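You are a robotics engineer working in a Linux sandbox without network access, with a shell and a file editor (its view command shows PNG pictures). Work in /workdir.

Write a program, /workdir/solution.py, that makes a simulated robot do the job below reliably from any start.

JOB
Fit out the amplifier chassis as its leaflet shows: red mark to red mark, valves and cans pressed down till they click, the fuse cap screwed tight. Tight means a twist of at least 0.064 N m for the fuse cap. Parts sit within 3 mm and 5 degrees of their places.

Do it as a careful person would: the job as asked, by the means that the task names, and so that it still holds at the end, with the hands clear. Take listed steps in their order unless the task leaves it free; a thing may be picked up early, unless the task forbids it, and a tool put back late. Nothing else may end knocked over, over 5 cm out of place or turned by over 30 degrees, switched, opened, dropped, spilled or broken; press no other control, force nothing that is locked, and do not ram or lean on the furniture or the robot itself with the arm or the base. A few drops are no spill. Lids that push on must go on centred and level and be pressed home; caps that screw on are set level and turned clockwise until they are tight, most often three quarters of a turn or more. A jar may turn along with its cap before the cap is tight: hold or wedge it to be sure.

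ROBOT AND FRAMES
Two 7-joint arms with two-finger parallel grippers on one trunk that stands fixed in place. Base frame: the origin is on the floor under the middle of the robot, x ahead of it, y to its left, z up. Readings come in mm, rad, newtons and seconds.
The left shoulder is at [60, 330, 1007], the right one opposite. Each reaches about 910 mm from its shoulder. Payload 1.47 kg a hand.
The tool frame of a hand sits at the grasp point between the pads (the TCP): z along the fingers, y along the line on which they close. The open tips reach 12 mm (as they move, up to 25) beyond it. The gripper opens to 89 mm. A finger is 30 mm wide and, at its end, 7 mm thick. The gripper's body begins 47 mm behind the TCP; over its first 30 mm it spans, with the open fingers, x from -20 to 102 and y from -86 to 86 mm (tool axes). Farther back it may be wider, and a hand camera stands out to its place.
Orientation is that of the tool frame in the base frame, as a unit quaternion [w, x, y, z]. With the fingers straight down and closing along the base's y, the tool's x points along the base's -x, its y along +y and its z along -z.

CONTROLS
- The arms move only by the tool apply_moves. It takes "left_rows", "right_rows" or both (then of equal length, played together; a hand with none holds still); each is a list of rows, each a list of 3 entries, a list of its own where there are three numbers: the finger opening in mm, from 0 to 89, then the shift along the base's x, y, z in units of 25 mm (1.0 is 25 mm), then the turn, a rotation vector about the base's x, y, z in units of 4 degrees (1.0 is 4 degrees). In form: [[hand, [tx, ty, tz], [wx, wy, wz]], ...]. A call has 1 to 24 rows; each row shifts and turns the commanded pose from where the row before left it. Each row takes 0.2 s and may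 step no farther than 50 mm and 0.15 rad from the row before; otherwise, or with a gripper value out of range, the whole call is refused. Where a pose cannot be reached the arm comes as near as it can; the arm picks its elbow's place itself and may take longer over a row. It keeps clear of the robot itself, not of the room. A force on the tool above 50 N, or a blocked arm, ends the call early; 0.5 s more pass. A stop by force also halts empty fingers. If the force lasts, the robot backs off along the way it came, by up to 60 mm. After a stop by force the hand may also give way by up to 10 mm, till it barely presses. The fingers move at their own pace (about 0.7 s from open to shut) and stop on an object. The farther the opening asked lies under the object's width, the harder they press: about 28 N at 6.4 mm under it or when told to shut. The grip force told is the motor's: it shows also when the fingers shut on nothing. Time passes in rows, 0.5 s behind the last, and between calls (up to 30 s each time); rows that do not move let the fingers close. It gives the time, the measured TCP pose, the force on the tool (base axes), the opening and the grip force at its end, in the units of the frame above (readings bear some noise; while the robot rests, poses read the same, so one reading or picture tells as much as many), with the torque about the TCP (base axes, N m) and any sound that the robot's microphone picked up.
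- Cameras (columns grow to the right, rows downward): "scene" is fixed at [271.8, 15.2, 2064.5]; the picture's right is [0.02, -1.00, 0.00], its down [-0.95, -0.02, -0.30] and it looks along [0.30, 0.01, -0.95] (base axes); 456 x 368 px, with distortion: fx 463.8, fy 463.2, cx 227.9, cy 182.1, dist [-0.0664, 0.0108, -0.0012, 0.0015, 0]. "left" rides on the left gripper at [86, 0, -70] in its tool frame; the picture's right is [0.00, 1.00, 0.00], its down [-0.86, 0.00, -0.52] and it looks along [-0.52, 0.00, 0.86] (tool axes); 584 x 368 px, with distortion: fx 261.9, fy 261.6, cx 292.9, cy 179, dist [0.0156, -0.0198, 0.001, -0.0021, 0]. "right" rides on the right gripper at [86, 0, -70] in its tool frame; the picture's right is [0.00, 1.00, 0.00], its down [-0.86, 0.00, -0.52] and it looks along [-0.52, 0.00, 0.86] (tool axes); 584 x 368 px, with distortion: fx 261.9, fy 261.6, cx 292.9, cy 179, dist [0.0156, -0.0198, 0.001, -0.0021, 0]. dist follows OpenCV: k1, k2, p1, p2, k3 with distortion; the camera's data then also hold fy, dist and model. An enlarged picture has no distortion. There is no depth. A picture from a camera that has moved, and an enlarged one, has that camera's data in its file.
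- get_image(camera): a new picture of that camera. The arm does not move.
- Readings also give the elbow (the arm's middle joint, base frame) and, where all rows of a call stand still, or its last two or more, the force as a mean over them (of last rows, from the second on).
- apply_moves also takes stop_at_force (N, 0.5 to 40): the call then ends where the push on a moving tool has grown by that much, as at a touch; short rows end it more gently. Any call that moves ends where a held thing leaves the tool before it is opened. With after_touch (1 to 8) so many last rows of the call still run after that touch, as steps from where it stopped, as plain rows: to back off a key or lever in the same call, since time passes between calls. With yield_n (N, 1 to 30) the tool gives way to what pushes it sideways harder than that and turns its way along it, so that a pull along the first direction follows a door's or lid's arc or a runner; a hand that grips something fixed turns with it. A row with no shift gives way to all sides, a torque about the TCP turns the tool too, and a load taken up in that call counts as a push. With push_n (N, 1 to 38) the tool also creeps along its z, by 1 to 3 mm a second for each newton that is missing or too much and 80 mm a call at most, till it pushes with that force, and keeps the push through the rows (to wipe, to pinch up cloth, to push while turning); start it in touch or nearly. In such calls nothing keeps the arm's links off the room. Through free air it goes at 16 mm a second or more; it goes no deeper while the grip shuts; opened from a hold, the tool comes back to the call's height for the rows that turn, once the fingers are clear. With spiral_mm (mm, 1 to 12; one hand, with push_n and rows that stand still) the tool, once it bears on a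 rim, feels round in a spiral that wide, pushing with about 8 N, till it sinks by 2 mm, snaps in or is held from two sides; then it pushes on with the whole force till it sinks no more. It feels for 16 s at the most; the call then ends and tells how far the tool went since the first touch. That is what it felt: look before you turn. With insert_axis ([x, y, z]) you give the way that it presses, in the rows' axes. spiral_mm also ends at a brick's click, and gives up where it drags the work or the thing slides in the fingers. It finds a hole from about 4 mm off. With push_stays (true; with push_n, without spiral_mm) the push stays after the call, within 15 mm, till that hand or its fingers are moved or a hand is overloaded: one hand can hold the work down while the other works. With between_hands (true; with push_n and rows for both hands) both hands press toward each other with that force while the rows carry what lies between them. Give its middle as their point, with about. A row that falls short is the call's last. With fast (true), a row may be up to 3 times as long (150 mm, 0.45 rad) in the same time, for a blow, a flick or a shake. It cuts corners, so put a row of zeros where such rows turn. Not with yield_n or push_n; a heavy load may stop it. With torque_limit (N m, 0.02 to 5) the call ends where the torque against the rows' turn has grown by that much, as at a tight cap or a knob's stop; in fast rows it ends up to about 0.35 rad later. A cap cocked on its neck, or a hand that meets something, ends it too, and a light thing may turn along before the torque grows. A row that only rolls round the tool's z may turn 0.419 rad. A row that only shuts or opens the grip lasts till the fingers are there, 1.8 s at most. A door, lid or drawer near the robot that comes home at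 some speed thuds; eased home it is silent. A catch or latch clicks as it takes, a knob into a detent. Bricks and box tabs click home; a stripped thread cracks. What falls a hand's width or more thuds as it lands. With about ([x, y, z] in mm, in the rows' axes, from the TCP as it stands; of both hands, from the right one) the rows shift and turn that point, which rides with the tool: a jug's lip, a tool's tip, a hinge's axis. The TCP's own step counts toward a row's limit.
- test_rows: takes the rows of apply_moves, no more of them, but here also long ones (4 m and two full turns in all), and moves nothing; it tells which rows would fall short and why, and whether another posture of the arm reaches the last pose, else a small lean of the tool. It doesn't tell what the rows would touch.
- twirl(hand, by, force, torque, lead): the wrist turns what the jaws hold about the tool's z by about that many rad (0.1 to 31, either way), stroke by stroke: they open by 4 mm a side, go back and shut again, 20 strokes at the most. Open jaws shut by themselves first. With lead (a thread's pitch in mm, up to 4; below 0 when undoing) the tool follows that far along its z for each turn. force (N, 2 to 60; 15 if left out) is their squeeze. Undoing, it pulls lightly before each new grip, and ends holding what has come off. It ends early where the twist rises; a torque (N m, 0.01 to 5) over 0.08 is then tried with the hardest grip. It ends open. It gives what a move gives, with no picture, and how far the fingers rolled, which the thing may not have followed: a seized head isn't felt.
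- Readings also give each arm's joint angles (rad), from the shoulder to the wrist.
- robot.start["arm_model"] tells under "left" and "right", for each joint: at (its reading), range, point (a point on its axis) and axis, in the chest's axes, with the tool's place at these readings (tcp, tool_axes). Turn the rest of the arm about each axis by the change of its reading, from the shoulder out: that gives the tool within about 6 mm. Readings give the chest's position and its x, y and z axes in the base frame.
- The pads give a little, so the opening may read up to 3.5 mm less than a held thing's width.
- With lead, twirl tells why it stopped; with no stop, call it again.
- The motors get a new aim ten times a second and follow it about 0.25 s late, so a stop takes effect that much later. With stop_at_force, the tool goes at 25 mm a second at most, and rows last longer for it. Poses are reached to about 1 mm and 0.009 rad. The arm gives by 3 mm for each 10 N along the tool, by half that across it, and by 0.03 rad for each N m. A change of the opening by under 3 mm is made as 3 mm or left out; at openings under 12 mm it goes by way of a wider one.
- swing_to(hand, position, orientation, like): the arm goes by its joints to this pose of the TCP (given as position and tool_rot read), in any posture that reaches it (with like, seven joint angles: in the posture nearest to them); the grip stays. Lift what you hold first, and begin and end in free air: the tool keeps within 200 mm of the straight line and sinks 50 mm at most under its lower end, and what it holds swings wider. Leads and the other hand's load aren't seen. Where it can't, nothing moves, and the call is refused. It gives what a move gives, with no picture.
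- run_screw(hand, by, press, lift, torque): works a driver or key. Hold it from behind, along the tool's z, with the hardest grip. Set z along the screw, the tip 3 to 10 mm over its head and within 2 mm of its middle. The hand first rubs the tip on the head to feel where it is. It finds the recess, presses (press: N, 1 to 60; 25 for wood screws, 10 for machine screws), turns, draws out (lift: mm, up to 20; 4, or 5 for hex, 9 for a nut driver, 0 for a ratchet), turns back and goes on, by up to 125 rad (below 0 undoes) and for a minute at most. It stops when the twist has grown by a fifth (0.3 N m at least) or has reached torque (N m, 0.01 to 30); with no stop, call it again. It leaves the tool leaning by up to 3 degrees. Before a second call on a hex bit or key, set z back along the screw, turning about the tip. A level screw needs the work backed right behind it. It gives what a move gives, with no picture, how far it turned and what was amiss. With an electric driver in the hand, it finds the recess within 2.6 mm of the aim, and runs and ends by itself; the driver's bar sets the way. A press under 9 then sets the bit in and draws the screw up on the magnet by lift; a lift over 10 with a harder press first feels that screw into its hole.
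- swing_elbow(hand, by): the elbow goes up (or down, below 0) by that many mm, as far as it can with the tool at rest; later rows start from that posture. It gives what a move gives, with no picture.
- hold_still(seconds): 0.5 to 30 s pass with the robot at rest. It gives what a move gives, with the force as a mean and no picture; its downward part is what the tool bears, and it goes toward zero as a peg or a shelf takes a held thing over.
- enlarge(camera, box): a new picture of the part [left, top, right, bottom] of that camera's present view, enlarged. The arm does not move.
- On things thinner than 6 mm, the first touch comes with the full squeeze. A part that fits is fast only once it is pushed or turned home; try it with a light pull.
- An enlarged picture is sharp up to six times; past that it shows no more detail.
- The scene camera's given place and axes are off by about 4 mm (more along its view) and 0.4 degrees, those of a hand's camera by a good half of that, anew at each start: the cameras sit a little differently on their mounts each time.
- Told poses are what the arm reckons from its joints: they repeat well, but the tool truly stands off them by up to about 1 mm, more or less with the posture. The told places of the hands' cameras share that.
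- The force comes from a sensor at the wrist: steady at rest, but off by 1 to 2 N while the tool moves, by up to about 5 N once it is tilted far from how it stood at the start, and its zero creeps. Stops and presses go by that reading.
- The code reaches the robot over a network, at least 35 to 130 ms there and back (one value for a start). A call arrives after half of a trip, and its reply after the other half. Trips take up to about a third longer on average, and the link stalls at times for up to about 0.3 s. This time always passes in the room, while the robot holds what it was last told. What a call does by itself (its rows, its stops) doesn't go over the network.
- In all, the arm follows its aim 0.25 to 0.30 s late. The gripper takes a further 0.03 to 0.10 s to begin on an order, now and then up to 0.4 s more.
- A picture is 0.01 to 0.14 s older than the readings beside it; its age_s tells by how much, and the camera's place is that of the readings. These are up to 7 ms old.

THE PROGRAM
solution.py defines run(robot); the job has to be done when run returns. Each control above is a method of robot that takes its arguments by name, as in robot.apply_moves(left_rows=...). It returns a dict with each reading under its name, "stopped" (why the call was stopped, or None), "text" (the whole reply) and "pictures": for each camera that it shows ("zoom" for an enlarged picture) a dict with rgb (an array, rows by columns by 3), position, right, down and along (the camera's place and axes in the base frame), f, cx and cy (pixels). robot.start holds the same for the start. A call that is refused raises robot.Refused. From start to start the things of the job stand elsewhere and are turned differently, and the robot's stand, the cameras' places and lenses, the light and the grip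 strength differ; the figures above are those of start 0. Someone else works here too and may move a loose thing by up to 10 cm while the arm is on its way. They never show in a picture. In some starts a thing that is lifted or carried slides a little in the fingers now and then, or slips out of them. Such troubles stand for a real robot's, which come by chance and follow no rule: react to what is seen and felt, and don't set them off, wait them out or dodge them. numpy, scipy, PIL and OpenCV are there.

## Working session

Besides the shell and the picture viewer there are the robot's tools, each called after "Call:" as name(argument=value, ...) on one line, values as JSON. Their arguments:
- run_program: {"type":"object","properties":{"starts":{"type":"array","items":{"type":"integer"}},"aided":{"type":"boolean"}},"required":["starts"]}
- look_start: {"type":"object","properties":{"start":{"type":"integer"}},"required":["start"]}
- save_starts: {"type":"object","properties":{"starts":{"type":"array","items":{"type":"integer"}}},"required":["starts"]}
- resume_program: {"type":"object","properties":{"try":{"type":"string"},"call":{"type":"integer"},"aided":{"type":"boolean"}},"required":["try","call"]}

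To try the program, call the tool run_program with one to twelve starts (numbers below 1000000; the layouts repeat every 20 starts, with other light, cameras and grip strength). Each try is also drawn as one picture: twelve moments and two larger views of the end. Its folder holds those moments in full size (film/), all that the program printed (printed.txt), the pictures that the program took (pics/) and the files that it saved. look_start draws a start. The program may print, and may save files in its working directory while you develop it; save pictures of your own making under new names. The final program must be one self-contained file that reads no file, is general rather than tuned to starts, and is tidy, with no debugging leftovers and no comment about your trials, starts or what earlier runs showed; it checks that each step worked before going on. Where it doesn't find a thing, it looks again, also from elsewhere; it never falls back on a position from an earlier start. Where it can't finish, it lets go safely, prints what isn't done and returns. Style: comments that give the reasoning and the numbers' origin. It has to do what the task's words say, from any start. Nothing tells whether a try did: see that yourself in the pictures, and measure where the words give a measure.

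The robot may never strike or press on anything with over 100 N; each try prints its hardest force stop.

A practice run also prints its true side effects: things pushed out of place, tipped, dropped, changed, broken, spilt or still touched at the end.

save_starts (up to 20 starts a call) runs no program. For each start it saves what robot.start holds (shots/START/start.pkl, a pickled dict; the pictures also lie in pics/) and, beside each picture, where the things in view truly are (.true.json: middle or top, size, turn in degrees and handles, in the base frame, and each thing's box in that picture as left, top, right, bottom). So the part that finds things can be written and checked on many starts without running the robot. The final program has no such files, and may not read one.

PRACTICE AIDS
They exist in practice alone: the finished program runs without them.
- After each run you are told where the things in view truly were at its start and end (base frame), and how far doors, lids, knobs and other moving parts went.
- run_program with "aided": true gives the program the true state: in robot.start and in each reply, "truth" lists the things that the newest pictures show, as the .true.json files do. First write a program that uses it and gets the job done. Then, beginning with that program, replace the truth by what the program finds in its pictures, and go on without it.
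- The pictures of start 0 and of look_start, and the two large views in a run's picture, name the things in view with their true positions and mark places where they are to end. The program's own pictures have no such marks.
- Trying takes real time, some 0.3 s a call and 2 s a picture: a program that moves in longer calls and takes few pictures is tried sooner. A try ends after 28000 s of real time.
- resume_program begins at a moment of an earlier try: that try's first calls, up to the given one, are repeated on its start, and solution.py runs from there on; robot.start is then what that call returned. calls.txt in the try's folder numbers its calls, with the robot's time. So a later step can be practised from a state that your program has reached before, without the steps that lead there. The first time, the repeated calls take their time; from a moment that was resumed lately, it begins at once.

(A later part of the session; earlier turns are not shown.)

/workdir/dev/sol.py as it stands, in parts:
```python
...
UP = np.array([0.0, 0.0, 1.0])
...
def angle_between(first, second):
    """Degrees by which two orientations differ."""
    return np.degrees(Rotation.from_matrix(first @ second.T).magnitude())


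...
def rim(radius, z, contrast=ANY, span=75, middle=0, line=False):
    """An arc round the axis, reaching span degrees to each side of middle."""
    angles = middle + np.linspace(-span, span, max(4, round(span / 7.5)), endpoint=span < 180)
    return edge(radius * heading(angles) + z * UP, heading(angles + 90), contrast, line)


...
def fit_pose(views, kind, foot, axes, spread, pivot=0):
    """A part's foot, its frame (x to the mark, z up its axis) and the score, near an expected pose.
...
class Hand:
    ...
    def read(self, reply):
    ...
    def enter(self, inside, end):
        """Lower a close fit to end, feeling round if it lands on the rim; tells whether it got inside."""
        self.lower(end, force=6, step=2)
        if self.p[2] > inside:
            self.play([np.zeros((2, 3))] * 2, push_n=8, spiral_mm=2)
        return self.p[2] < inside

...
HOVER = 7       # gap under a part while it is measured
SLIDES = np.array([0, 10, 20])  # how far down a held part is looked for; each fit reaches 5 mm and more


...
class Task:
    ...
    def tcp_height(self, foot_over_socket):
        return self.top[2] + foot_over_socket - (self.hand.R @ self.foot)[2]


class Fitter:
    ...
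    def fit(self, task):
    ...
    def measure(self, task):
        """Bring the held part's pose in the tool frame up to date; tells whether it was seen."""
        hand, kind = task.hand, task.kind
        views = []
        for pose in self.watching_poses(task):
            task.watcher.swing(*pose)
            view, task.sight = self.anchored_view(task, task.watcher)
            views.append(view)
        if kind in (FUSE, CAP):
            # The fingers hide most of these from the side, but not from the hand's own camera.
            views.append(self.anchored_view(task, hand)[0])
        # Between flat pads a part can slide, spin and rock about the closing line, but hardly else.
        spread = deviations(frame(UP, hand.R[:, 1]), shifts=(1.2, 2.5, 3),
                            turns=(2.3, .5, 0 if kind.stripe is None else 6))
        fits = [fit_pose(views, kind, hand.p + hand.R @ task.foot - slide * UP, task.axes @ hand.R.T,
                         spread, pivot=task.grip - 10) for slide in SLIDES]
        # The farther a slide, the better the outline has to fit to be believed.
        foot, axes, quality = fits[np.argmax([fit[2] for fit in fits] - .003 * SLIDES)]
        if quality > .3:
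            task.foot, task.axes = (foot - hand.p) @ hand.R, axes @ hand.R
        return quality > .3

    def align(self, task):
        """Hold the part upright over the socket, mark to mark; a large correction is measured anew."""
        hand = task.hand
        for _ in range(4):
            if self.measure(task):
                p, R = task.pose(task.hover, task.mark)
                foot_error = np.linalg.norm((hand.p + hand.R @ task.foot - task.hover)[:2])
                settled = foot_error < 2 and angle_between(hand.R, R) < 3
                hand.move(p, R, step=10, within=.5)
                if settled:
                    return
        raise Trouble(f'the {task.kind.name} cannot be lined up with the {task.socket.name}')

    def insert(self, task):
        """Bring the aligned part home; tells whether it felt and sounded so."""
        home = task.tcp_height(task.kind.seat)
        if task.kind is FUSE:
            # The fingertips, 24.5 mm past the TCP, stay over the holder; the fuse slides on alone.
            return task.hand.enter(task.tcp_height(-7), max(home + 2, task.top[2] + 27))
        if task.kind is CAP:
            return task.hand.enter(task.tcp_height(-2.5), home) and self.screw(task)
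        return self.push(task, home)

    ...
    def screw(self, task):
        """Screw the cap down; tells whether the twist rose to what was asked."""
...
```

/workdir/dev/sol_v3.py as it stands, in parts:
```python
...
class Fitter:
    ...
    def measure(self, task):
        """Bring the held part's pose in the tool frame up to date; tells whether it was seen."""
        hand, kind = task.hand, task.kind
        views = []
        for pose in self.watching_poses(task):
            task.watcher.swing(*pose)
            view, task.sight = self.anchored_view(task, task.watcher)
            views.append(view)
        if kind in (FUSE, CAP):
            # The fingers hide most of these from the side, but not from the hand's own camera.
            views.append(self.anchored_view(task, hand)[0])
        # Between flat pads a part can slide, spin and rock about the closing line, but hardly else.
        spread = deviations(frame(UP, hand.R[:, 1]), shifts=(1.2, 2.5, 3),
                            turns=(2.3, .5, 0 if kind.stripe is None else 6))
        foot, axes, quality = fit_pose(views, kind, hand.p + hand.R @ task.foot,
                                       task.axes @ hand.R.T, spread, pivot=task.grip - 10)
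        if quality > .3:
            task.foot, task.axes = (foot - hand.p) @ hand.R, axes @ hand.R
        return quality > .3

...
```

```bash
cd /workdir/runs; grep -v "socket \[\|locate\|inspect\|survey" 026_start21/log.txt | cut -c1-190 | sed -n 5,200p
```

```text
  51    67 TASK fuse fuse holder right [ 607.66 -256.35  747.16] side -28 spin 2 lean 0 grip 43 open 22 aside 0
  57    80   lower False [ 607.9 -253.4  790.2] short 0.3 [0.3 0.4 0. ]
  59    81   closed [ 607.8 -253.4  790. ] 5.9 
  59    81 INJ slide 0 aside 0
  63    88   lower False [623.2 -95.  870.8] short -0.2 [0.2 0.4 0.1]
  63    88   carried [623.2 -95.  870.8] 5.9 [ 0.35  0.56  0.06  1.55 -0.04  1.02  0.88]
  67    90   FIT 3 fuse [624.55 -94.75 827.89] d [0.58 0.52 0.2 ] rot [-0.44  0.03  0.  ] q 0.49 
  67    90   FIT 3 fuse [623.65 -95.61 818.9 ] d [-0.32 -0.34  1.22] rot [-2.83 -4.07  0.  ] q 0.41 
  67    90   FIT 3 fuse [625.67 -94.95 812.82] d [1.69 0.32 5.14] rot [-0.57 -1.64  0.  ] q 0.39 
  68    92   aligned off [0.35 0.14 0.11] foot [ 1.04 -0.72 42.91]
  68    92 INJ bias
  72    96    ev apply_moves None stopped in row 7 (right hand): the force on the tool changed by as muc 
  72    96   lower True [623.2 -95.4 862.7] short 14.8 [-0.2  0.1  0.2]
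  73   100    ev apply_moves None stopped in row 2 (right hand): it sank and bears again, or is held fro 
  73   100   enter True [622.4 -95.6 846.7] inside by 10.1 ['the right tool went since the first touch: [-1.0, -0.4, -15.9]']
  76   102   FIT 1 fuse [623.64 -95.53 801.44] d [0.03 0.14 0.55] rot [-0.59  0.13 -0.  ] q 0.68 
  76   102 HOME fuse
  76   102 TASK fuse cap fuse holder right [ 606.94 -325.44  747.16] side -24 spin -3 lean 0 grip 33 open 38 aside 0
  81   111   lower False [ 608.7 -323.4  785.1] short 0.2 [0.2 0.4 0.2]
  83   112   closed [ 608.7 -323.3  785. ] 22.6 
  83   112 INJ slide 5 aside 0
  87   121   lower False [624.5 -95.8 860. ] short -1.0 [0.1 0.4 0.2]
  87   121   carried [624.5 -95.8 860. ] 22.6 [ 0.33  0.58  0.09  1.56 -0.06  1.    0.89]
  91   123   FIT 3 fuse cap [626.93 -96.18 823.74] d [ 2.68 -0.52 -3.15] rot [-0.2  -1.12 -0.  ] q 0.46 
  91   123   FIT 3 fuse cap [626.89 -96.16 823.73] d [ 2.65 -0.5   6.85] rot [-0.18 -1.08  0.  ] q 0.46 
  91   123   FIT 3 fuse cap [624.61 -94.64 799.43] d [ 0.36  1.02 -7.46] rot [-0.61  0.09  0.  ] q 0.39 
  96   127   FIT 3 fuse cap [622.21 -94.59 827.18] d [-1.29  1.35 -0.91] rot [ 1.05  0.33 -0.  ] q 0.60 
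  96   127   FIT 3 fuse cap [622.22 -94.61 827.16] d [-1.27  1.34  9.08] rot [ 1.02  0.31 -0.  ] q 0.58 
  96   127   FIT 3 fuse cap [617.97 -92.76 800.76] d [-5.52  3.19 -7.32] rot [3.45 7.18 0.  ] q 0.42 
  97   129   aligned off [-0.09  0.17 -0.32] foot [ 0.47 -1.37 37.21]
  97   129 INJ bias
 101   133    ev apply_moves None stopped in row 7 (right hand): the force on the tool changed by as muc 
 101   133   lower True [624.5 -95.2 858.6] short 8.5 [0.2 0.3 0.4]
 102   150   enter True [623.3 -96.2 854.7] inside by 0.9 ['the right tool went since the first touch: [-1.3, -1.1, -4.0]']
 103   206    ev twirl None the twist at the wrist rose to the torque asked for 12.182
 103   206   twirl [623.3 -96.5 850.5] the twist at the wrist rose to the torque asked for
 105   213    ev apply_moves None stopped in row 19 (right hand): the torque grew by the amount asked; t 
 106   215    ev apply_moves None stopped in row 4 (right hand): the torque grew by the amount asked; th 
 109   217   FIT 1 fuse cap [623.61 -95.66 813.42] d [0.   0.02 0.53] rot [ 0.47 -0.1   0.  ] q 0.70 
 109   217 HOME fuse cap
 109   217 INJ nothome
 111   220   lower False [623.5 -96.4 848.9] short -1.7 [0.1 0.3 0.1]
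 112   221   closed [623.3 -96.2 849.7] 22.2 
 112   221 PRINT The fuse cap is not home; taking it out again.
 113   283    ev twirl None it has come off its thread and is still held -15.533
 113   283   twirl [624.  -95.5 859.8] it has come off its thread and is still held
 114   284   closed [623.9 -95.5 859.6] 22.2 
 121   298   FIT 3 fuse cap [624.6  -95.33 827.99] d [ 0.14 -0.27  0.73] rot [-1.47 -0.97 -0.  ] q 0.55 
 121   298   FIT 3 fuse cap [624.68 -95.32 827.99] d [ 0.23 -0.26 10.72] rot [-1.4  -1.09 -0.  ] q 0.53 
 121   298   FIT 3 fuse cap [624.97 -94.87 801.95] d [ 0.51  0.19 -5.32] rot [ 0.43 -0.77  0.  ] q 0.39 
 124   302   aligned off [ 0.07 -0.39 -0.68] foot [ 0.72 -1.18 36.49]
 125   304    ev apply_moves None stopped in row 7 (right hand): the force on the tool changed by as muc 
 125   304   lower True [623.8 -96.3 854.3] short 4.9 [-0.3  0.   0.6]
 125   304   enter True [623.8 -96.3 854.3] inside by 0.6 []
 126   358    ev twirl None the twist at the wrist rose to the torque asked for 12.444
 126   358   twirl [623.1 -96.8 850.7] the twist at the wrist rose to the torque asked for
 129   369    ev apply_moves None stopped in row 6 (right hand): the torque grew by the amount asked; th 
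 130   370    ev apply_moves None stopped in row 4 (right hand): the torque grew by the amount asked; th 
 133   372   FIT 1 fuse cap [623.6  -95.69 813.26] d [-0.01 -0.01  0.38] rot [-0.06  0.05 -0.  ] q 0.66 
 133   372 HOME fuse cap
 133   372 TASK power valve black socket 2 left [762.64 236.93 762.43] side 32 spin -24 lean 26 grip 67 open 48 aside 0
 141   393   lower False [763.7 238.3 844.5] short 0.1 [-0.2 -0.1  0.3]
 143   394   closed [763.3 238.4 845.1] 30.8 
 143   394 INJ slide 15 aside 0
 147   403    ev apply_moves None stopped in row 14 (left hand): the force on the tool changed by as muc 
 147   403   lower True [717.4 -50.6 903.3] short 6.2 [-0.2 -0.6  0.1]
 148   403   carried [717.6 -50.6 910.3] 30.8 [ 0.74  0.89 -0.26  1.05 -0.14  0.89  0.83]
 151   406   FIT 2 power valve [716.95 -50.59 827.58] d [ -0.01  -0.33 -15.05] rot [0.18 0.07 1.3 ] q 0.66 
 151   406   FIT 2 power valve [716.93 -50.61 827.55] d [-0.03 -0.35 -5.08] rot [0.14 0.15 1.2 ] q 0.70 
 151   406   FIT 2 power valve [716.96 -50.6  827.52] d [ 0.   -0.34  4.89] rot [0.15 0.16 1.17] q 0.70 
 154   409   aligned off [0.03 0.71 0.32] foot [-36.84   0.33  74.1 ]
 155   410    ev apply_moves None stopped in row 6 (left hand): the force on the tool changed by as much 
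 155   410   lower True [717.3 -50.6 902.4] short 10.2 [ 0.  -0.3  0.3]
 158   416    ev apply_moves snap None 
 159   418   press True [717.  -50.2 893.5] over -0.7 [ 2.13 -0.21  0.7 ]
 162   420   FIT 1 power valve [716.62 -50.69 811.68] d [0.01 0.23 0.25] rot [-0.4   0.02  0.23] q 0.69 
 162   420 HOME power valve
 162   420 TASK power valve black socket 1 left [783.   313.93 762.43] side -53 spin 30 lean 20 grip 67 open 48 aside 0
 168   430   lower False [782.7 313.4 852.3] short 0.9 [-0.1 -0.2  0.2]
 172   433   closed [783.1 312.9 851.5] 30.8 
 172   433 INJ slide 22 aside 0
 176   442    ev apply_moves None stopped in row 14 (left hand): the force on the tool changed by as muc 
 176   442   lower True [717.8  16.9 909.5] short 13.0 [0.2 0.2 0.5]
 177   442   carried [717.   16.1 916.2] 30.8 [ 0.38  0.7   0.1   1.3  -0.12  0.79  0.12]
 180   445   FIT 2 power valve [715.95  15.92 827.49] d [ -1.07  -0.42 -21.64] rot [0.41 0.11 0.08] q 0.57 
 180   445   FIT 2 power valve [716.12  16.23 827.26] d [ -0.9   -0.11 -11.87] rot [0.52 0.49 0.72] q 0.65 
 180   445   FIT 2 power valve [716.31  16.28 827.26] d [-0.71 -0.06 -1.87] rot [0.57 0.27 0.75] q 0.68 
 181   446   aligned off [-0.07 -0.38  0.13] foot [-31.02   0.3   83.36]
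 182   448    ev apply_moves None stopped in row 5 (left hand): the force on the tool changed by as much 
 182   448   lower True [718.   17.8 909.2] short 10.8 [ 0.  -0.5  0.5]
 185   453    ev apply_moves snap None 
 186   455   press True [717.6  18.1 900.1] over -0.3 [ 1.38 -0.79  0.32]
 189   458   FIT 1 power valve [716.81  17.45 811.52] d [-0.22  0.37  0.1 ] rot [0.57 0.33 0.49] q 0.65 
 189   458 HOME power valve
 189   458 TASK rectifier valve brown socket left [683.46 203.75 762.43] side -3 spin -42 lean 26 grip 52 open 40 aside 0
 195   469   lower False [681.6 203.2 826.2] short -0.2 [-0.2 -0.2  0. ]
 198   471   closed [682.6 203.9 826.5] 28.9 
 198   471 INJ slide 12 aside 0
 202   481    ev apply_moves None stopped in row 21 (left hand): the force on the tool changed by as muc 
 202   481   lower True [ 636.7 -152.5  884.6] short 3.1 [-0.6 -0.5  0.2]
 203   482   carried [ 636.4 -152.3  891.8] 28.9 [ 0.48  0.78  0.29  1.32 -0.24  0.62  0.02]
 206   484   FIT 2 rectifier valve [ 636.19 -152.41  828.11] d [ -0.18  -0.22 -11.62] rot [0.52 0.07 3.08] q 0.62 
 206   484   FIT 2 rectifier valve [ 635.89 -152.47  828.34] d [-0.47 -0.29 -1.39] rot [ 0.8  -0.32  2.78] q 0.65 
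 206   484   FIT 2 rectifier valve [ 636.28 -152.27  827.92] d [-0.09 -0.08  8.2 ] rot [1.16 0.43 3.23] q 0.63 
 212   490   FIT 2 rectifier valve [ 636.08 -152.24  829.62] d [ 0.41  0.22 -0.1 ] rot [ 0.64 -0.03  0.38] q 0.66 
 212   490   FIT 2 rectifier valve [ 636.09 -152.24  829.6 ] d [0.42 0.23 9.89] rot [ 0.65 -0.02  0.38] q 0.64 
 212   490   FIT 2 rectifier valve [ 640.72 -155.39  811.81] d [ 5.06 -2.92  2.09] rot [-4.52 -5.06  2.27] q 0.23 
 213   492   aligned off [-0.1   0.21 -0.01] foot [-27.89  -0.21  57.37]
 214   493    ev apply_moves None stopped in row 4 (left hand): the force on the tool changed by as much 
 214   493   lower True [ 636.4 -151.6  884.7] short 11.5 [-0.5 -0.5  0.1]
 217   498    ev apply_moves snap None 
 218   501   press True [ 636.6 -151.5  874.6] over -0.6 [ 2.03 -1.38  0.28]
 221   503   FIT 1 rectifier valve [ 636.01 -152.23  811.59] d [0.03 0.19 0.16] rot [ 0.31 -0.04 -0.92] q 0.67 
 221   503 HOME rectifier valve
 221   503 TASK small valve cream socket 4 left [677.75 318.99 757.43] side 30 spin -14 lean 20 grip 42 open 37 aside 0
 227   515   lower False [678.  318.5 799.2] short -0.2 [-0.5 -0.2 -0.2]
 229   516   closed [678.  319.  799.6] 20.7 
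 229   516 INJ slide 0 aside 0
 233   524   lower False [627.7 -46.2 862.7] short 0.1 [-0.8 -0.5  0.2]
 233   524   carried [627.7 -46.2 862.7] 20.7 [ 0.66  0.68 -0.    1.45 -0.38  0.83  1.16]
 236   527   FIT 2 small valve [627.46 -46.56 821.04] d [ 0.37 -0.22  0.51] rot [ 0.02 -0.38  1.29] q 0.58 
 236   527   FIT 2 small valve [627.46 -46.56 821.03] d [ 0.36 -0.22 10.51] rot [-0.01 -0.34  1.21] q 0.56 
 236   527   FIT 2 small valve [629.25 -46.16 796.85] d [ 2.15  0.18 -3.67] rot [ 0.72 -2.06  2.88] q 0.17 
 239   530   aligned off [-0.07 -0.66  0.02] foot [-14.55   0.31  39.04]
 240   531    ev apply_moves None stopped in row 5 (left hand): the force on the tool changed by as much 
 240   531   lower True [627.5 -45.1 855.9] short 9.8 [-0.3 -0.4  0.8]
 242   535    ev apply_moves snap None 
 243   537   press True [627.6 -45.6 848.1] over 0.0 [-0.57  0.05  2.53]
 246   539   FIT 1 small valve [626.63 -46.32 806.93] d [-0.    0.04  0.5 ] rot [ 0.26  0.01 -0.21] q 0.60 
 246   539 HOME small valve
 246   539 INJ nothome
 248   542   lower False [627.7 -45.3 848.1] short 0.0 [-0.4 -0.4  0. ]
 249   544   closed [627.7 -45.4 848.2] 20.7 
 249   544 PRINT The small valve is not home; taking it out again.
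 250   545    ev apply_moves pop None 
 253   547   FIT 2 small valve [627.17 -46.18 821.12] d [-0.63 -0.44  0.38] rot [ 0.15 -0.73 -0.01] q 0.57 
 253   547   FIT 2 small valve [627.47 -46.12 820.88] d [-0.34 -0.38 10.13] rot [-0.33 -0.39  0.04] q 0.55 
 253   547   FIT 2 small valve [628.97 -45.62 800.26] d [ 1.16  0.11 -0.48] rot [ 1.09 -3.81 -1.19] q 0.18 
 256   550   aligned off [-0.27  0.2  -0.99] foot [-15.11   0.58  38.43]
 257   551    ev apply_moves None stopped in row 4 (left hand): the force on the tool changed by as much 
 257   551   lower True [628.3 -45.5 855.5] short 9.8 [-0.7 -0.2  0.5]
 259   555    ev apply_moves snap None 
 260   557   press True [628.5 -45.5 848.2] over 0.5 [ 0.03 -0.81  0.5 ]
 263   559   FIT 1 small valve [626.57 -46.25 806.99] d [-0.06  0.11  0.56] rot [0.17 0.1  0.6 ] q 0.62 
 263   559 HOME small valve
 263   559 TASK small valve cream socket 3 left [607.93 198.68 757.43] side -35 spin 35 lean 20 grip 42 open 37 aside 0
 269   571   lower False [606.9 197.6 809.1] short 0.7 [-0.3 -0.5  0.3]
 272   573   closed [607.7 198.6 808.5] 20.7 
 272   573 INJ slide 9 aside 0
 276   581    ev apply_moves None stopped in row 15 (left hand): the force on the tool changed by as muc 
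 276   581   lower True [627.9   8.9 864.5] short 2.0 [-0.7  1.6  1.1]
 277   582   carried [627.    7.9 870.7] 20.7 [ 0.83  0.54 -0.32  1.73 -0.06  0.6   0.62]
 280   584   FIT 2 small valve [626.75   7.78 819.89] d [ 0.05 -0.44 -8.74] rot [ 0.16 -0.52  0.19] q 0.59 
 280   584   FIT 2 small valve [626.78   7.78 819.88] d [ 0.09 -0.44  1.25] rot [ 0.15 -0.52  0.18] q 0.60 
 280   584   FIT 2 small valve [626.79   7.79 819.86] d [ 0.1  -0.43 11.23] rot [ 0.16 -0.47  0.05] q 0.58 
 282   586   aligned off [0.05 0.52 0.16] foot [-17.94   0.46  47.54]
 283   588    ev apply_moves None stopped in row 5 (left hand): the force on the tool changed by as much 
 283   588   lower True [628.6   9.  863.8] short 8.6 [-0.6  0.   1.4]
 285   591    ev apply_moves snap None 
 286   593   press True [628.1   9.4 857.2] over -0.0 [ 1.56 -0.32  2.08]
 289   595   FIT 1 small valve [626.95   8.91 807.21] d [-0.03  0.27  0.78] rot [0.51 0.05 1.11] q 0.58 
 289   595 HOME small valve
 289   595 TASK small valve cream socket 2 left [607.66 258.94 757.43] side 78 spin -38 lean 20 grip 42 open 37 aside 0
 295   606   lower False [607.5 259.3 798.9] short -0.5 [-0.2 -0.1  0.2]
 300   609   closed [608.3 258.2 799.1] 20.7 
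 300   609 INJ slide 0 aside 0
 304   617   lower False [627.1  63.6 861.8] short -0.3 [-0.1 -0.3  0.2]
 304   617   carried [627.1  63.6 861.8] 20.7 [ 0.58  0.55 -0.06  1.64 -0.4   0.86  1.48]
 307   619   FIT 2 small valve [628.57  63.68 820.78] d [ 1.12 -0.    0.65] rot [-0.3   0.16  2.51] q 0.59 
 307   619   FIT 2 small valve [628.59  63.71 820.77] d [ 1.13  0.02 10.64] rot [-0.22  0.15  2.57] q 0.57 
 307   619   FIT 2 small valve [628.17  63.43 813.42] d [ 0.72 -0.26 13.29] rot [-1.47  3.15  3.26] q 0.26 
 308   621   aligned off [-0.18 -0.06 -0.15] foot [-13.02   0.73  38.92]
 309   622    ev apply_moves None stopped in row 4 (left hand): the force on the tool changed by as much 
 309   622   lower True [626.2  63.4 854.2] short 8.8 [-0.7  0.   1.6]
 311   626    ev apply_moves snap None 
 312   628   press True [626.3  63.6 847.4] over -0.0 [ 1.96 -0.11  0.47]
 315   630   FIT 1 small valve [627.36  63.59 806.89] d [ 0.04 -0.05  0.46] rot [-0.06 -0.05  0.29] q 0.64 
 315   630 HOME small valve
 315   630 TASK small valve cream socket 1 left [607.23 319.44 757.43] side 39 spin 1 lean 20 grip 42 open 37 aside 0
 321   641   lower False [607.8 318.4 799.3] short -0.1 [-0.2 -0.1  0.1]
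 323   642   closed [607.8 318.3 799.4] 20.7 
 323   642 INJ slide 0 aside 0
 327   650   lower False [628.  118.8 862.9] short 0.5 [-0.4 -0.3 -0.1]
 327   650   carried [628.  118.8 862.9] 20.7 [ 0.58  0.47 -0.15  1.78 -0.36  0.77  1.38]
 330   652   FIT 2 small valve [629.14 119.   820.83] d [ 1.02  0.15 -0.1 ] rot [ 0.69 -0.7   1.91] q 0.63 
 330   652   FIT 2 small valve [629.16 119.02 820.79] d [1.04 0.17 9.86] rot [ 0.61 -0.58  1.96] q 0.61 
 330   652   FIT 2 small valve [630.46 120.05 796.86] d [ 2.34  1.2  -4.07] rot [ 1.85 -2.34  1.63] q 0.19 
 332   656   aligned off [-0.66  0.12  0.29] foot [-13.65   0.53  39.81]
 333   657    ev apply_moves None stopped in row 5 (left hand): the force on the tool changed by as much 
 333   657   lower True [627.6 119.2 854.7] short 8.2 [-0.3  0.2  0.9]
 335   661    ev apply_moves snap None 
 336   662   press True [627.1 119.3 848.6] over 0.1 [ 2.53 -0.61  0.14]
 339   665   FIT 1 small valve [627.58 118.96 806.84] d [-0.08  0.33  0.41] rot [-0.53 -0.12 -1.32] q 0.64 
 339   665 HOME small valve
 339   665 TASK screening can cream socket 1 right [ 772.37 -240.68  747.16] side 37 spin -46 lean 20 grip 46 open 43 aside 0
 347   684   lower False [ 777.3 -236.2  807.3] short 0.3 [-0.3  0.2  0.3]
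```

```bash
cd /workdir/runs; for f in 021_* 024_* 026_*; do echo -n "$f "; awk '/TASK fuse cap/{c=1} /TASK power/{c=0} c&&/aligned/{a=1} c&&a&&/lower/{for(i=1;i<=NF;i++)if($i=="short")printf "%s ",$(i+1);a=0} c&&/  twirl|aligned/{if(/aligned/){n=split($0,x,/[][]/);printf "(%s) ",x[4]}}' $f/log.txt; echo; done; grep -v "socket \[\|locate\|inspect\|survey\|FIT [23]" 026_start21/log.txt | cut -c1-170 | tail -62; grep -n "enter" 026_start2/log.txt
```

```text
021_start11 ( 0.29 -1.42 32.7 ) 4.3 
021_start13 ( 0.63  0.03 31.97) 4.4 
021_start16 ( 1.15 -1.46 31.62) 4.5 
021_start17 ( 1.43 -1.17 32.19) 4.3 
021_start18 ( 1.18  1.17 32.29) 4.5 
021_start2 (-0.82  1.61 32.49) 4.2 
021_start3 ( 0.89 -0.72 32.68) 4.8 
021_start9 ( 0.93 -1.79 32.75) 4.5 
024_start20 (-0.08  0.24 33.37) 4.2 
024_start21 ( 0.35 -0.87 32.23) 8.1 
024_start22 ( 0.25 -0.72 31.9 ) 4.7 
024_start23 ( 1.4  -1.32 31.92) 4.3 
024_start24 ( 0.   -0.56 33.2 ) 4.2 
024_start25 ( 0.83 -0.96 32.61) 4.3 
024_start26 ( 0.71  0.52 34.43) 4.7 
024_start27 ( 1.38  0.75 32.59) 4.3 
024_start28 ( 1.25  0.51 33.72) 3.6 
024_start29 ( 0.26 -0.04 33.32) 4.5 
024_start30 ( 1.38 -0.51 32.3 ) 4.6 
024_start31 ( 1.17  0.66 34.42) 4.5 
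026_start2 ( 0.3   2.54 37.56) 8.0 ( 0.09  2.06 44.18) 4.1 
026_start21 ( 0.47 -1.37 37.21) 8.5 ( 0.72 -1.18 36.49) 4.9 
 353   694   lower False [633.  121.  922.3] short 0.1 [-0.1 -0.2  0.2]
 353   694   carried [633.  121.  922.3] 26.5 [ 0.78  0.82 -0.06  1.05 -0.27  1.06  1.01]
 359   699   aligned off [ 0.36 -0.02  0.18] foot [-24.94  -0.8   54.98]
 360   703    ev apply_moves None stopped in row 15 (right hand): the force on the tool changed by as mu 
 360   703   lower True [632.6 119.6 867.7] short 3.1 [ 0.2 -0.1  0.9]
 362   706    ev apply_moves snap None 
 363   708   press True [632.8 119.7 866.4] over -0.2 [1.09 0.71 0.75]
 366   711   FIT 1 screening can [628.22 121.57 806.32] d [-0.02  0.24 -0.06] rot [ 0.  0. -0.] q 0.57 
 366   711 HOME screening can
 366   711 TASK screening can cream socket 2 right [ 772.28 -305.86  747.16] side -40 spin -2 lean 20 grip 46 open 43 aside 0
 372   722   lower False [ 769.8 -300.5  791.9] short 0.7 [ 0.   0.3 -0.1]
 377   726   closed [ 770.8 -300.   790.8] 26.9 
 377   726 INJ slide 0 aside -5
 381   735   lower False [625.4  68.6 906.5] short 0.7 [-0.2  0.  -0.1]
 381   735   carried [625.4  68.6 906.5] 26.9 [ 0.82  0.84 -0.17  1.04 -0.24  1.23  1.51]
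 387   740   aligned off [ 0.7  -0.66  0.21] foot [-12.03  -0.64  42.78]
 388   744    ev apply_moves None stopped in row 15 (right hand): the force on the tool changed by as mu 
 388   744   lower True [623.8  69.4 851.3] short 2.8 [-0.1  0.3  0.7]
 390   747    ev apply_moves snap None 
 391   749   press True [623.9  69.2 849.7] over -0.8 [-0.29 -0.75  2.47]
 394   752   FIT 1 screening can [628.33  66.33 806.5 ] d [-0.   -0.01  0.11] rot [-0.35  0.18  0.  ] q 0.52 
 394   752 HOME screening can
 394   752 TASK screening can cream socket 3 right [ 692.39 -270.56  747.16] side -43 spin 0 lean 20 grip 46 open 43 aside 0
 400   764   lower False [ 692.5 -269.3  804.8] short 0.9 [ 0.  -0.1  0.1]
 403   766   closed [ 693.5 -268.1  803.9] 26.9 
 403   766 INJ slide 11 aside 0
 407   774   lower False [628.   10.6 908.4] short 0.5 [ 0.  -0.1 -0.3]
 407   774   carried [628.   10.6 908.4] 26.9 [ 0.72  0.67 -0.1   1.31 -0.31  1.11  1.52]
 413   780   aligned off [-0.44 -0.24 -0.88] foot [-19.82  -1.07  52.9 ]
 414   784    ev apply_moves None stopped in row 15 (right hand): the force on the tool changed by as mu 
 414   784   lower True [627.2  10.9 864.2] short 3.3 [0.1 0.2 0.7]
 416   788    ev apply_moves snap None 
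 417   790   press True [627.5  10.7 862.9] over 0.0 [0.67 1.75 1.77]
 420   792   FIT 1 screening can [628.45  11.65 806.43] d [0.02 0.31 0.05] rot [-0.3   0.02  0.  ] q 0.55 
 420   792 HOME screening can
 420   792 TASK screening can cream socket 4 right [ 692.27 -335.7   747.16] side -43 spin 0 lean 20 grip 46 open 43 aside 0
 426   802   lower False [ 692.8 -334.1  793.3] short 0.4 [0. 0. 0.]
 430   805   closed [ 693.8 -333.9  793.3] 26.9 
 430   805 INJ slide 0 aside 0
 434   812   lower False [629.6 -43.2 908.6] short 0.3 [ 0.  -0.1 -0.2]
 434   812   carried [629.6 -43.2 908.6] 26.9 [ 0.66  0.56 -0.11  1.5  -0.33  1.02  1.47]
 440   817   aligned off [0.53 0.06 0.36] foot [-16.63  -0.65  42.45]
 441   821    ev apply_moves None stopped in row 15 (right hand): the force on the tool changed by as mu 
 441   821   lower True [629.4 -45.1 853. ] short 3.1 [-0.6  0.1  0.5]
 443   824    ev apply_moves snap None 
 444   826   press True [628.6 -45.1 851.6] over -0.3 [-2.33  1.2   0.77]
 447   828   FIT 1 screening can [628.55 -43.63 806.1 ] d [ 0.03  0.04 -0.29] rot [ 0.15 -0.11 -0.  ] q 0.70 
 447   828 HOME screening can
 447   828 INJ nothome
 449   832   lower False [629.2 -45.1 850.5] short -1.1 [ 0.1 -0.1  0.1]
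 450   833   closed [629.1 -45.2 850.9] 26.9 
 450   833 PRINT The screening can is not home; taking it out again.
 451   836    ev apply_moves pop None 
 457   841   aligned off [-0.71  0.73  0.28] foot [-16.25  -0.37  41.48]
 458   844    ev apply_moves None stopped in row 15 (right hand): the force on the tool changed by as mu 
 458   844   lower True [630.  -45.9 852.4] short 3.6 [-0.4 -0.4  0.5]
 460   848    ev apply_moves snap None 
 461   850   press True [629.7 -45.9 850.8] over -0.0 [-1.14 -0.13  0.7 ]
 464   852   FIT 1 screening can [628.5  -43.81 806.13] d [-0.02 -0.15 -0.25] rot [-0.57  0.09  0.  ] q 0.59 
 464   852 HOME screening can
 468   859 PRINT All parts are fitted.
 468   859 END cpu 52
39:  75   106   enter True [623.1 -96.8 844.8] inside by 12.8 ['the right tool went since the first touch: [-1.4, -0.2, -19.2]']
60: 102   155   enter True [621.6 -96.5 855.4] inside by 1.6 ['the right tool went since the first touch: [-1.9, -0.7, -4.1]']
83: 125   302   enter True [623.5 -97.1 862.1] inside by 1.4 []
```

```bash
cd /workdir/runs; grep -v "socket \[\|locate\|inspect\|survey" 026_start2/log.txt | cut -c1-170 | sed -n 20,64p; grep -A12 "INJ slide [1-9]" 026_start2/log.txt | grep "INJ\|FIT [23]" | cut -c1-150 | tail -32; grep -A12 "INJ slide 11" 026_start21/log.txt | grep FIT
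```

```text
  78   109   FIT 1 fuse [621.15 -98.16 802.31] d [-0.02 -0.1   0.43] rot [-0.63  0.13 -0.  ] q 0.66 
  78   109 HOME fuse
  78   109 TASK fuse cap fuse holder right [ 604.85 -326.08  747.34] side -24 spin -3 lean 0 grip 33 open 38 aside 0
  83   118   lower False [ 607.5 -325.3  785.7] short -0.2 [0.2 0.  0.3]
  86   120   closed [ 606.5 -324.7  786.3] 22.8 
  86   120 INJ slide 5 aside 0
  90   128   lower False [621.6 -97.6 862.6] short 0.3 [0.1 0.1 0.5]
  90   128   carried [621.6 -97.6 862.6] 22.8 [ 0.35  0.56  0.06  1.58 -0.03  1.    0.87]
  94   130   FIT 3 fuse cap [620.78 -99.87 825.03] d [-1.34 -2.19 -4.15] rot [-1.2   0.47  0.  ] q 0.55 
  94   130   FIT 3 fuse cap [620.76 -99.86 825.03] d [-1.36 -2.18  5.85] rot [-1.19  0.51 -0.  ] q 0.55 
  94   130   FIT 3 fuse cap [620.1  -98.95 798.79] d [ -2.02  -1.27 -10.39] rot [1.59 1.24 0.  ] q 0.45 
  97   133   aligned off [ 0.3  -0.13  0.71] foot [ 0.3   2.54 37.56]
  97   133 INJ bias
 101   138    ev apply_moves None stopped in row 7 (right hand): the force on the tool changed by as muc 
 101   138   lower True [623.6 -96.  859.5] short 8.0 [-0.3 -0.4  1.1]
 102   155   enter True [621.6 -96.5 855.4] inside by 1.6 ['the right tool went since the first touch: [-1.9, -0.7, -4.1]']
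 103   212    ev twirl None the twist at the wrist rose to the torque asked for 12.409
 103   212   twirl [622.3 -97.  852.6] the twist at the wrist rose to the torque asked for
 105   216    ev apply_moves None stopped in row 9 (right hand): the torque grew by the amount asked; th 
 106   217    ev apply_moves None stopped in row 3 (right hand): the torque grew by the amount asked; th 
 109   220   FIT 1 fuse cap [621.4  -97.78 814.07] d [0.23 0.27 0.2 ] rot [-0.14  0.12  0.  ] q 0.66 
 109   220 HOME fuse cap
 109   220 INJ nothome
 111   224   lower False [622.3 -96.8 853.9] short 1.2 [0.4 0.1 0.1]
 112   225   closed [622.3 -96.6 854. ] 22.8 
 112   225 PRINT The fuse cap is not home; taking it out again.
 113   280    ev twirl None it has come off its thread and is still held -12.758
 113   280   twirl [622.3 -97.5 864.9] it has come off its thread and is still held
 114   281   closed [622.3 -97.5 864.8] 22.8 
 121   296   FIT 3 fuse cap [621.88 -97.57 823.38] d [ 0.07  0.68 -6.61] rot [-0.06 -2.22  0.  ] q 0.59 
 121   296   FIT 3 fuse cap [621.88 -97.55 823.38] d [0.07 0.7  3.39] rot [-0.04 -2.19 -0.  ] q 0.60 
 121   296   FIT 3 fuse cap [621.74 -96.97 799.1 ] d [ -0.06   1.28 -10.89] rot [-1.13 -3.16 -0.  ] q 0.40 
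 124   299   aligned off [ 0.5   0.35 -0.83] foot [ 0.09  2.06 44.18]
 125   302    ev apply_moves None stopped in row 8 (right hand): the force on the tool changed by as muc 
 125   302   lower True [623.5 -97.1 862.1] short 4.1 [0.9 0.5 0.6]
 125   302   enter True [623.5 -97.1 862.1] inside by 1.4 []
 126   358    ev twirl None the twist at the wrist rose to the torque asked for 12.444
 126   358   twirl [623.  -96.9 858.2] the twist at the wrist rose to the torque asked for
 128   365    ev apply_moves None stopped in row 20 (right hand): the torque grew by the amount asked; t 
 129   366    ev apply_moves None stopped in row 3 (right hand): the torque grew by the amount asked; th 
 132   368   FIT 1 fuse cap [621.16 -98.13 813.81] d [-0.01 -0.07 -0.07] rot [ 0.28 -0.06  0.  ] q 0.67 
 132   368 HOME fuse cap
 132   368 TASK power valve black socket 2 left [762.45 240.77 761.81] side 33 spin -24 lean 26 grip 67 open 48 aside 0
 140   388   lower False [763.2 239.7 843.1] short -0.7 [-0.1  0.   0. ]
 144   391   closed [762.9 240.6 843.6] 30.8 
  86   120 INJ slide 5 aside 0
  94   130   FIT 3 fuse cap [620.78 -99.87 825.03] d [-1.34 -2.19 -4.15] rot [-1.2   0.47  0.  ] q 0.55 
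  94   130   FIT 3 fuse cap [620.76 -99.86 825.03] d [-1.36 -2.18  5.85] rot [-1.19  0.51 -0.  ] q 0.55 
  94   130   FIT 3 fuse cap [620.1  -98.95 798.79] d [ -2.02  -1.27 -10.39] rot [1.59 1.24 0.  ] q 0.45 
  97   133 INJ bias
 144   391 INJ slide 15 aside 0
 152   404   FIT 2 power valve [716.34 -50.14 826.41] d [ -0.18  -0.7  -15.  ] rot [0.26 0.67 0.63] q 0.64 
 152   404   FIT 2 power valve [716.6  -50.15 826.31] d [ 0.07 -0.71 -5.1 ] rot [0.21 0.61 0.57] q 0.69 
 152   404   FIT 2 power valve [716.6  -50.15 826.31] d [ 0.07 -0.71  4.9 ] rot [0.21 0.62 0.45] q 0.69 
 169   430 INJ slide 22 aside 0
 177   443   FIT 2 power valve [718.02  18.69 826.54] d [ -0.37  -0.07 -21.27] rot [0.19 1.11 0.08] q 0.54 
 177   443   FIT 2 power valve [717.96  18.68 826.47] d [ -0.43  -0.08 -11.34] rot [ 0.12  1.35 -0.03] q 0.61 
 177   443   FIT 2 power valve [717.95  18.69 826.45] d [-0.44 -0.07 -1.36] rot [0.15 1.41 0.1 ] q 0.64 
 198   475 INJ slide 12 aside 0
 206   490   FIT 2 rectifier valve [ 636.   -150.99  827.51] d [ -0.21  -0.73 -12.6 ] rot [ 0.14 -0.08  1.24] q 0.63 
 206   490   FIT 2 rectifier valve [ 635.97 -151.01  827.51] d [-0.24 -0.75 -2.6 ] rot [ 0.11 -0.04  1.18] q 0.67 
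 206   490   FIT 2 rectifier valve [ 636.   -151.01  827.48] d [-0.21 -0.75  7.37] rot [0.09 0.   1.15] q 0.66 
 267   580 INJ slide 9 aside 0
 275   591   FIT 2 small valve [628.21  10.41 821.03] d [ 1.25  0.5  -9.58] rot [-0.02 -0.09 -2.46] q 0.61 
 275   591   FIT 2 small valve [628.23  10.42 821.02] d [1.27 0.51 0.41] rot [ 0.   -0.15 -2.26] q 0.63 
 275   591   FIT 2 small valve [628.23  10.43 821.02] d [ 1.26  0.52 10.42] rot [ 0.03 -0.14 -2.4 ] q 0.61 
 418   808 INJ slide 11 aside 0
 425   817   FIT 2 screening can [627.42   7.81 852.25] d [ -0.14  -1.67 -11.03] rot [0.08 0.35 0.  ] q 0.52 
 425   817   FIT 2 screening can [627.43   7.82 852.24] d [-0.13 -1.67 -1.04] rot [ 0.08  0.36 -0.  ] q 0.55 
 425   817   FIT 2 screening can [627.43   7.8  852.23] d [-0.13 -1.69  8.96] rot [0.08 0.42 0.  ] q 0.53 
 410   776   FIT 2 screening can [628.38  11.77 851.91] d [  0.07   1.42 -10.47] rot [ 0.29  0.14 -0.  ] q 0.53 
 410   776   FIT 2 screening can [628.43  11.74 851.9 ] d [ 0.12  1.39 -0.49] rot [ 0.26  0.14 -0.  ] q 0.55 
 410   776   FIT 2 screening can [628.43  11.75 851.86] d [0.12 1.41 9.47] rot [ 0.33  0.31 -0.  ] q 0.53 
```

```bash
cd /workdir/dev; python - <<'E'
s=open('sol.py').read()
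def rep(a,b,n=1):
    global s
    assert s.count(a)==n,(a,s.count(a));s=s.replace(a,b)
rep('''        fits = [fit_pose(views, kind, hand.p + hand.R @ task.foot - slide * UP, task.axes @ hand.R.T,
                         spread, pivot=task.grip - 10) for slide in SLIDES]
        # The farther a slide, the better the outline has to fit to be believed.
        foot, axes, quality = fits[np.argmax([fit[2] for fit in fits] - .003 * SLIDES)]
''','''        foot, axes, quality = fit_pose(views, kind, hand.p + hand.R @ task.foot,
                                       task.axes @ hand.R.T, spread, pivot=task.grip - 10)
''')
rep('''SLIDES = np.array([0, 10, 20])  # how far down a held part is looked for; each fit reaches 5 mm and more
''','')
rep('''                foot_error = np.linalg.norm((hand.p + hand.R @ task.foot - task.hover)[:2])
                settled = foot_error < 2 and angle_between(hand.R, R) < 3
''','''                error = hand.p + hand.R @ task.foot - task.hover
                settled = np.linalg.norm(error / (2, 2, 4)) < 1 and angle_between(hand.R, R) < 3
''')
rep('''            return task.hand.enter(task.tcp_height(-2.5), home) and self.screw(task)
''','''            # It slips 3.5 mm over the holder before its thread takes; half of that tells it from the rim.
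            return task.hand.enter(task.tcp_height(-1.7), home) and self.screw(task)
''')
open('sol.py','w').write(s)
E
cat sol.py shim.py > ../solution.py; python -c "
import ast;ast.parse(open('../solution.py').read())"
```

```text
(no output)
```

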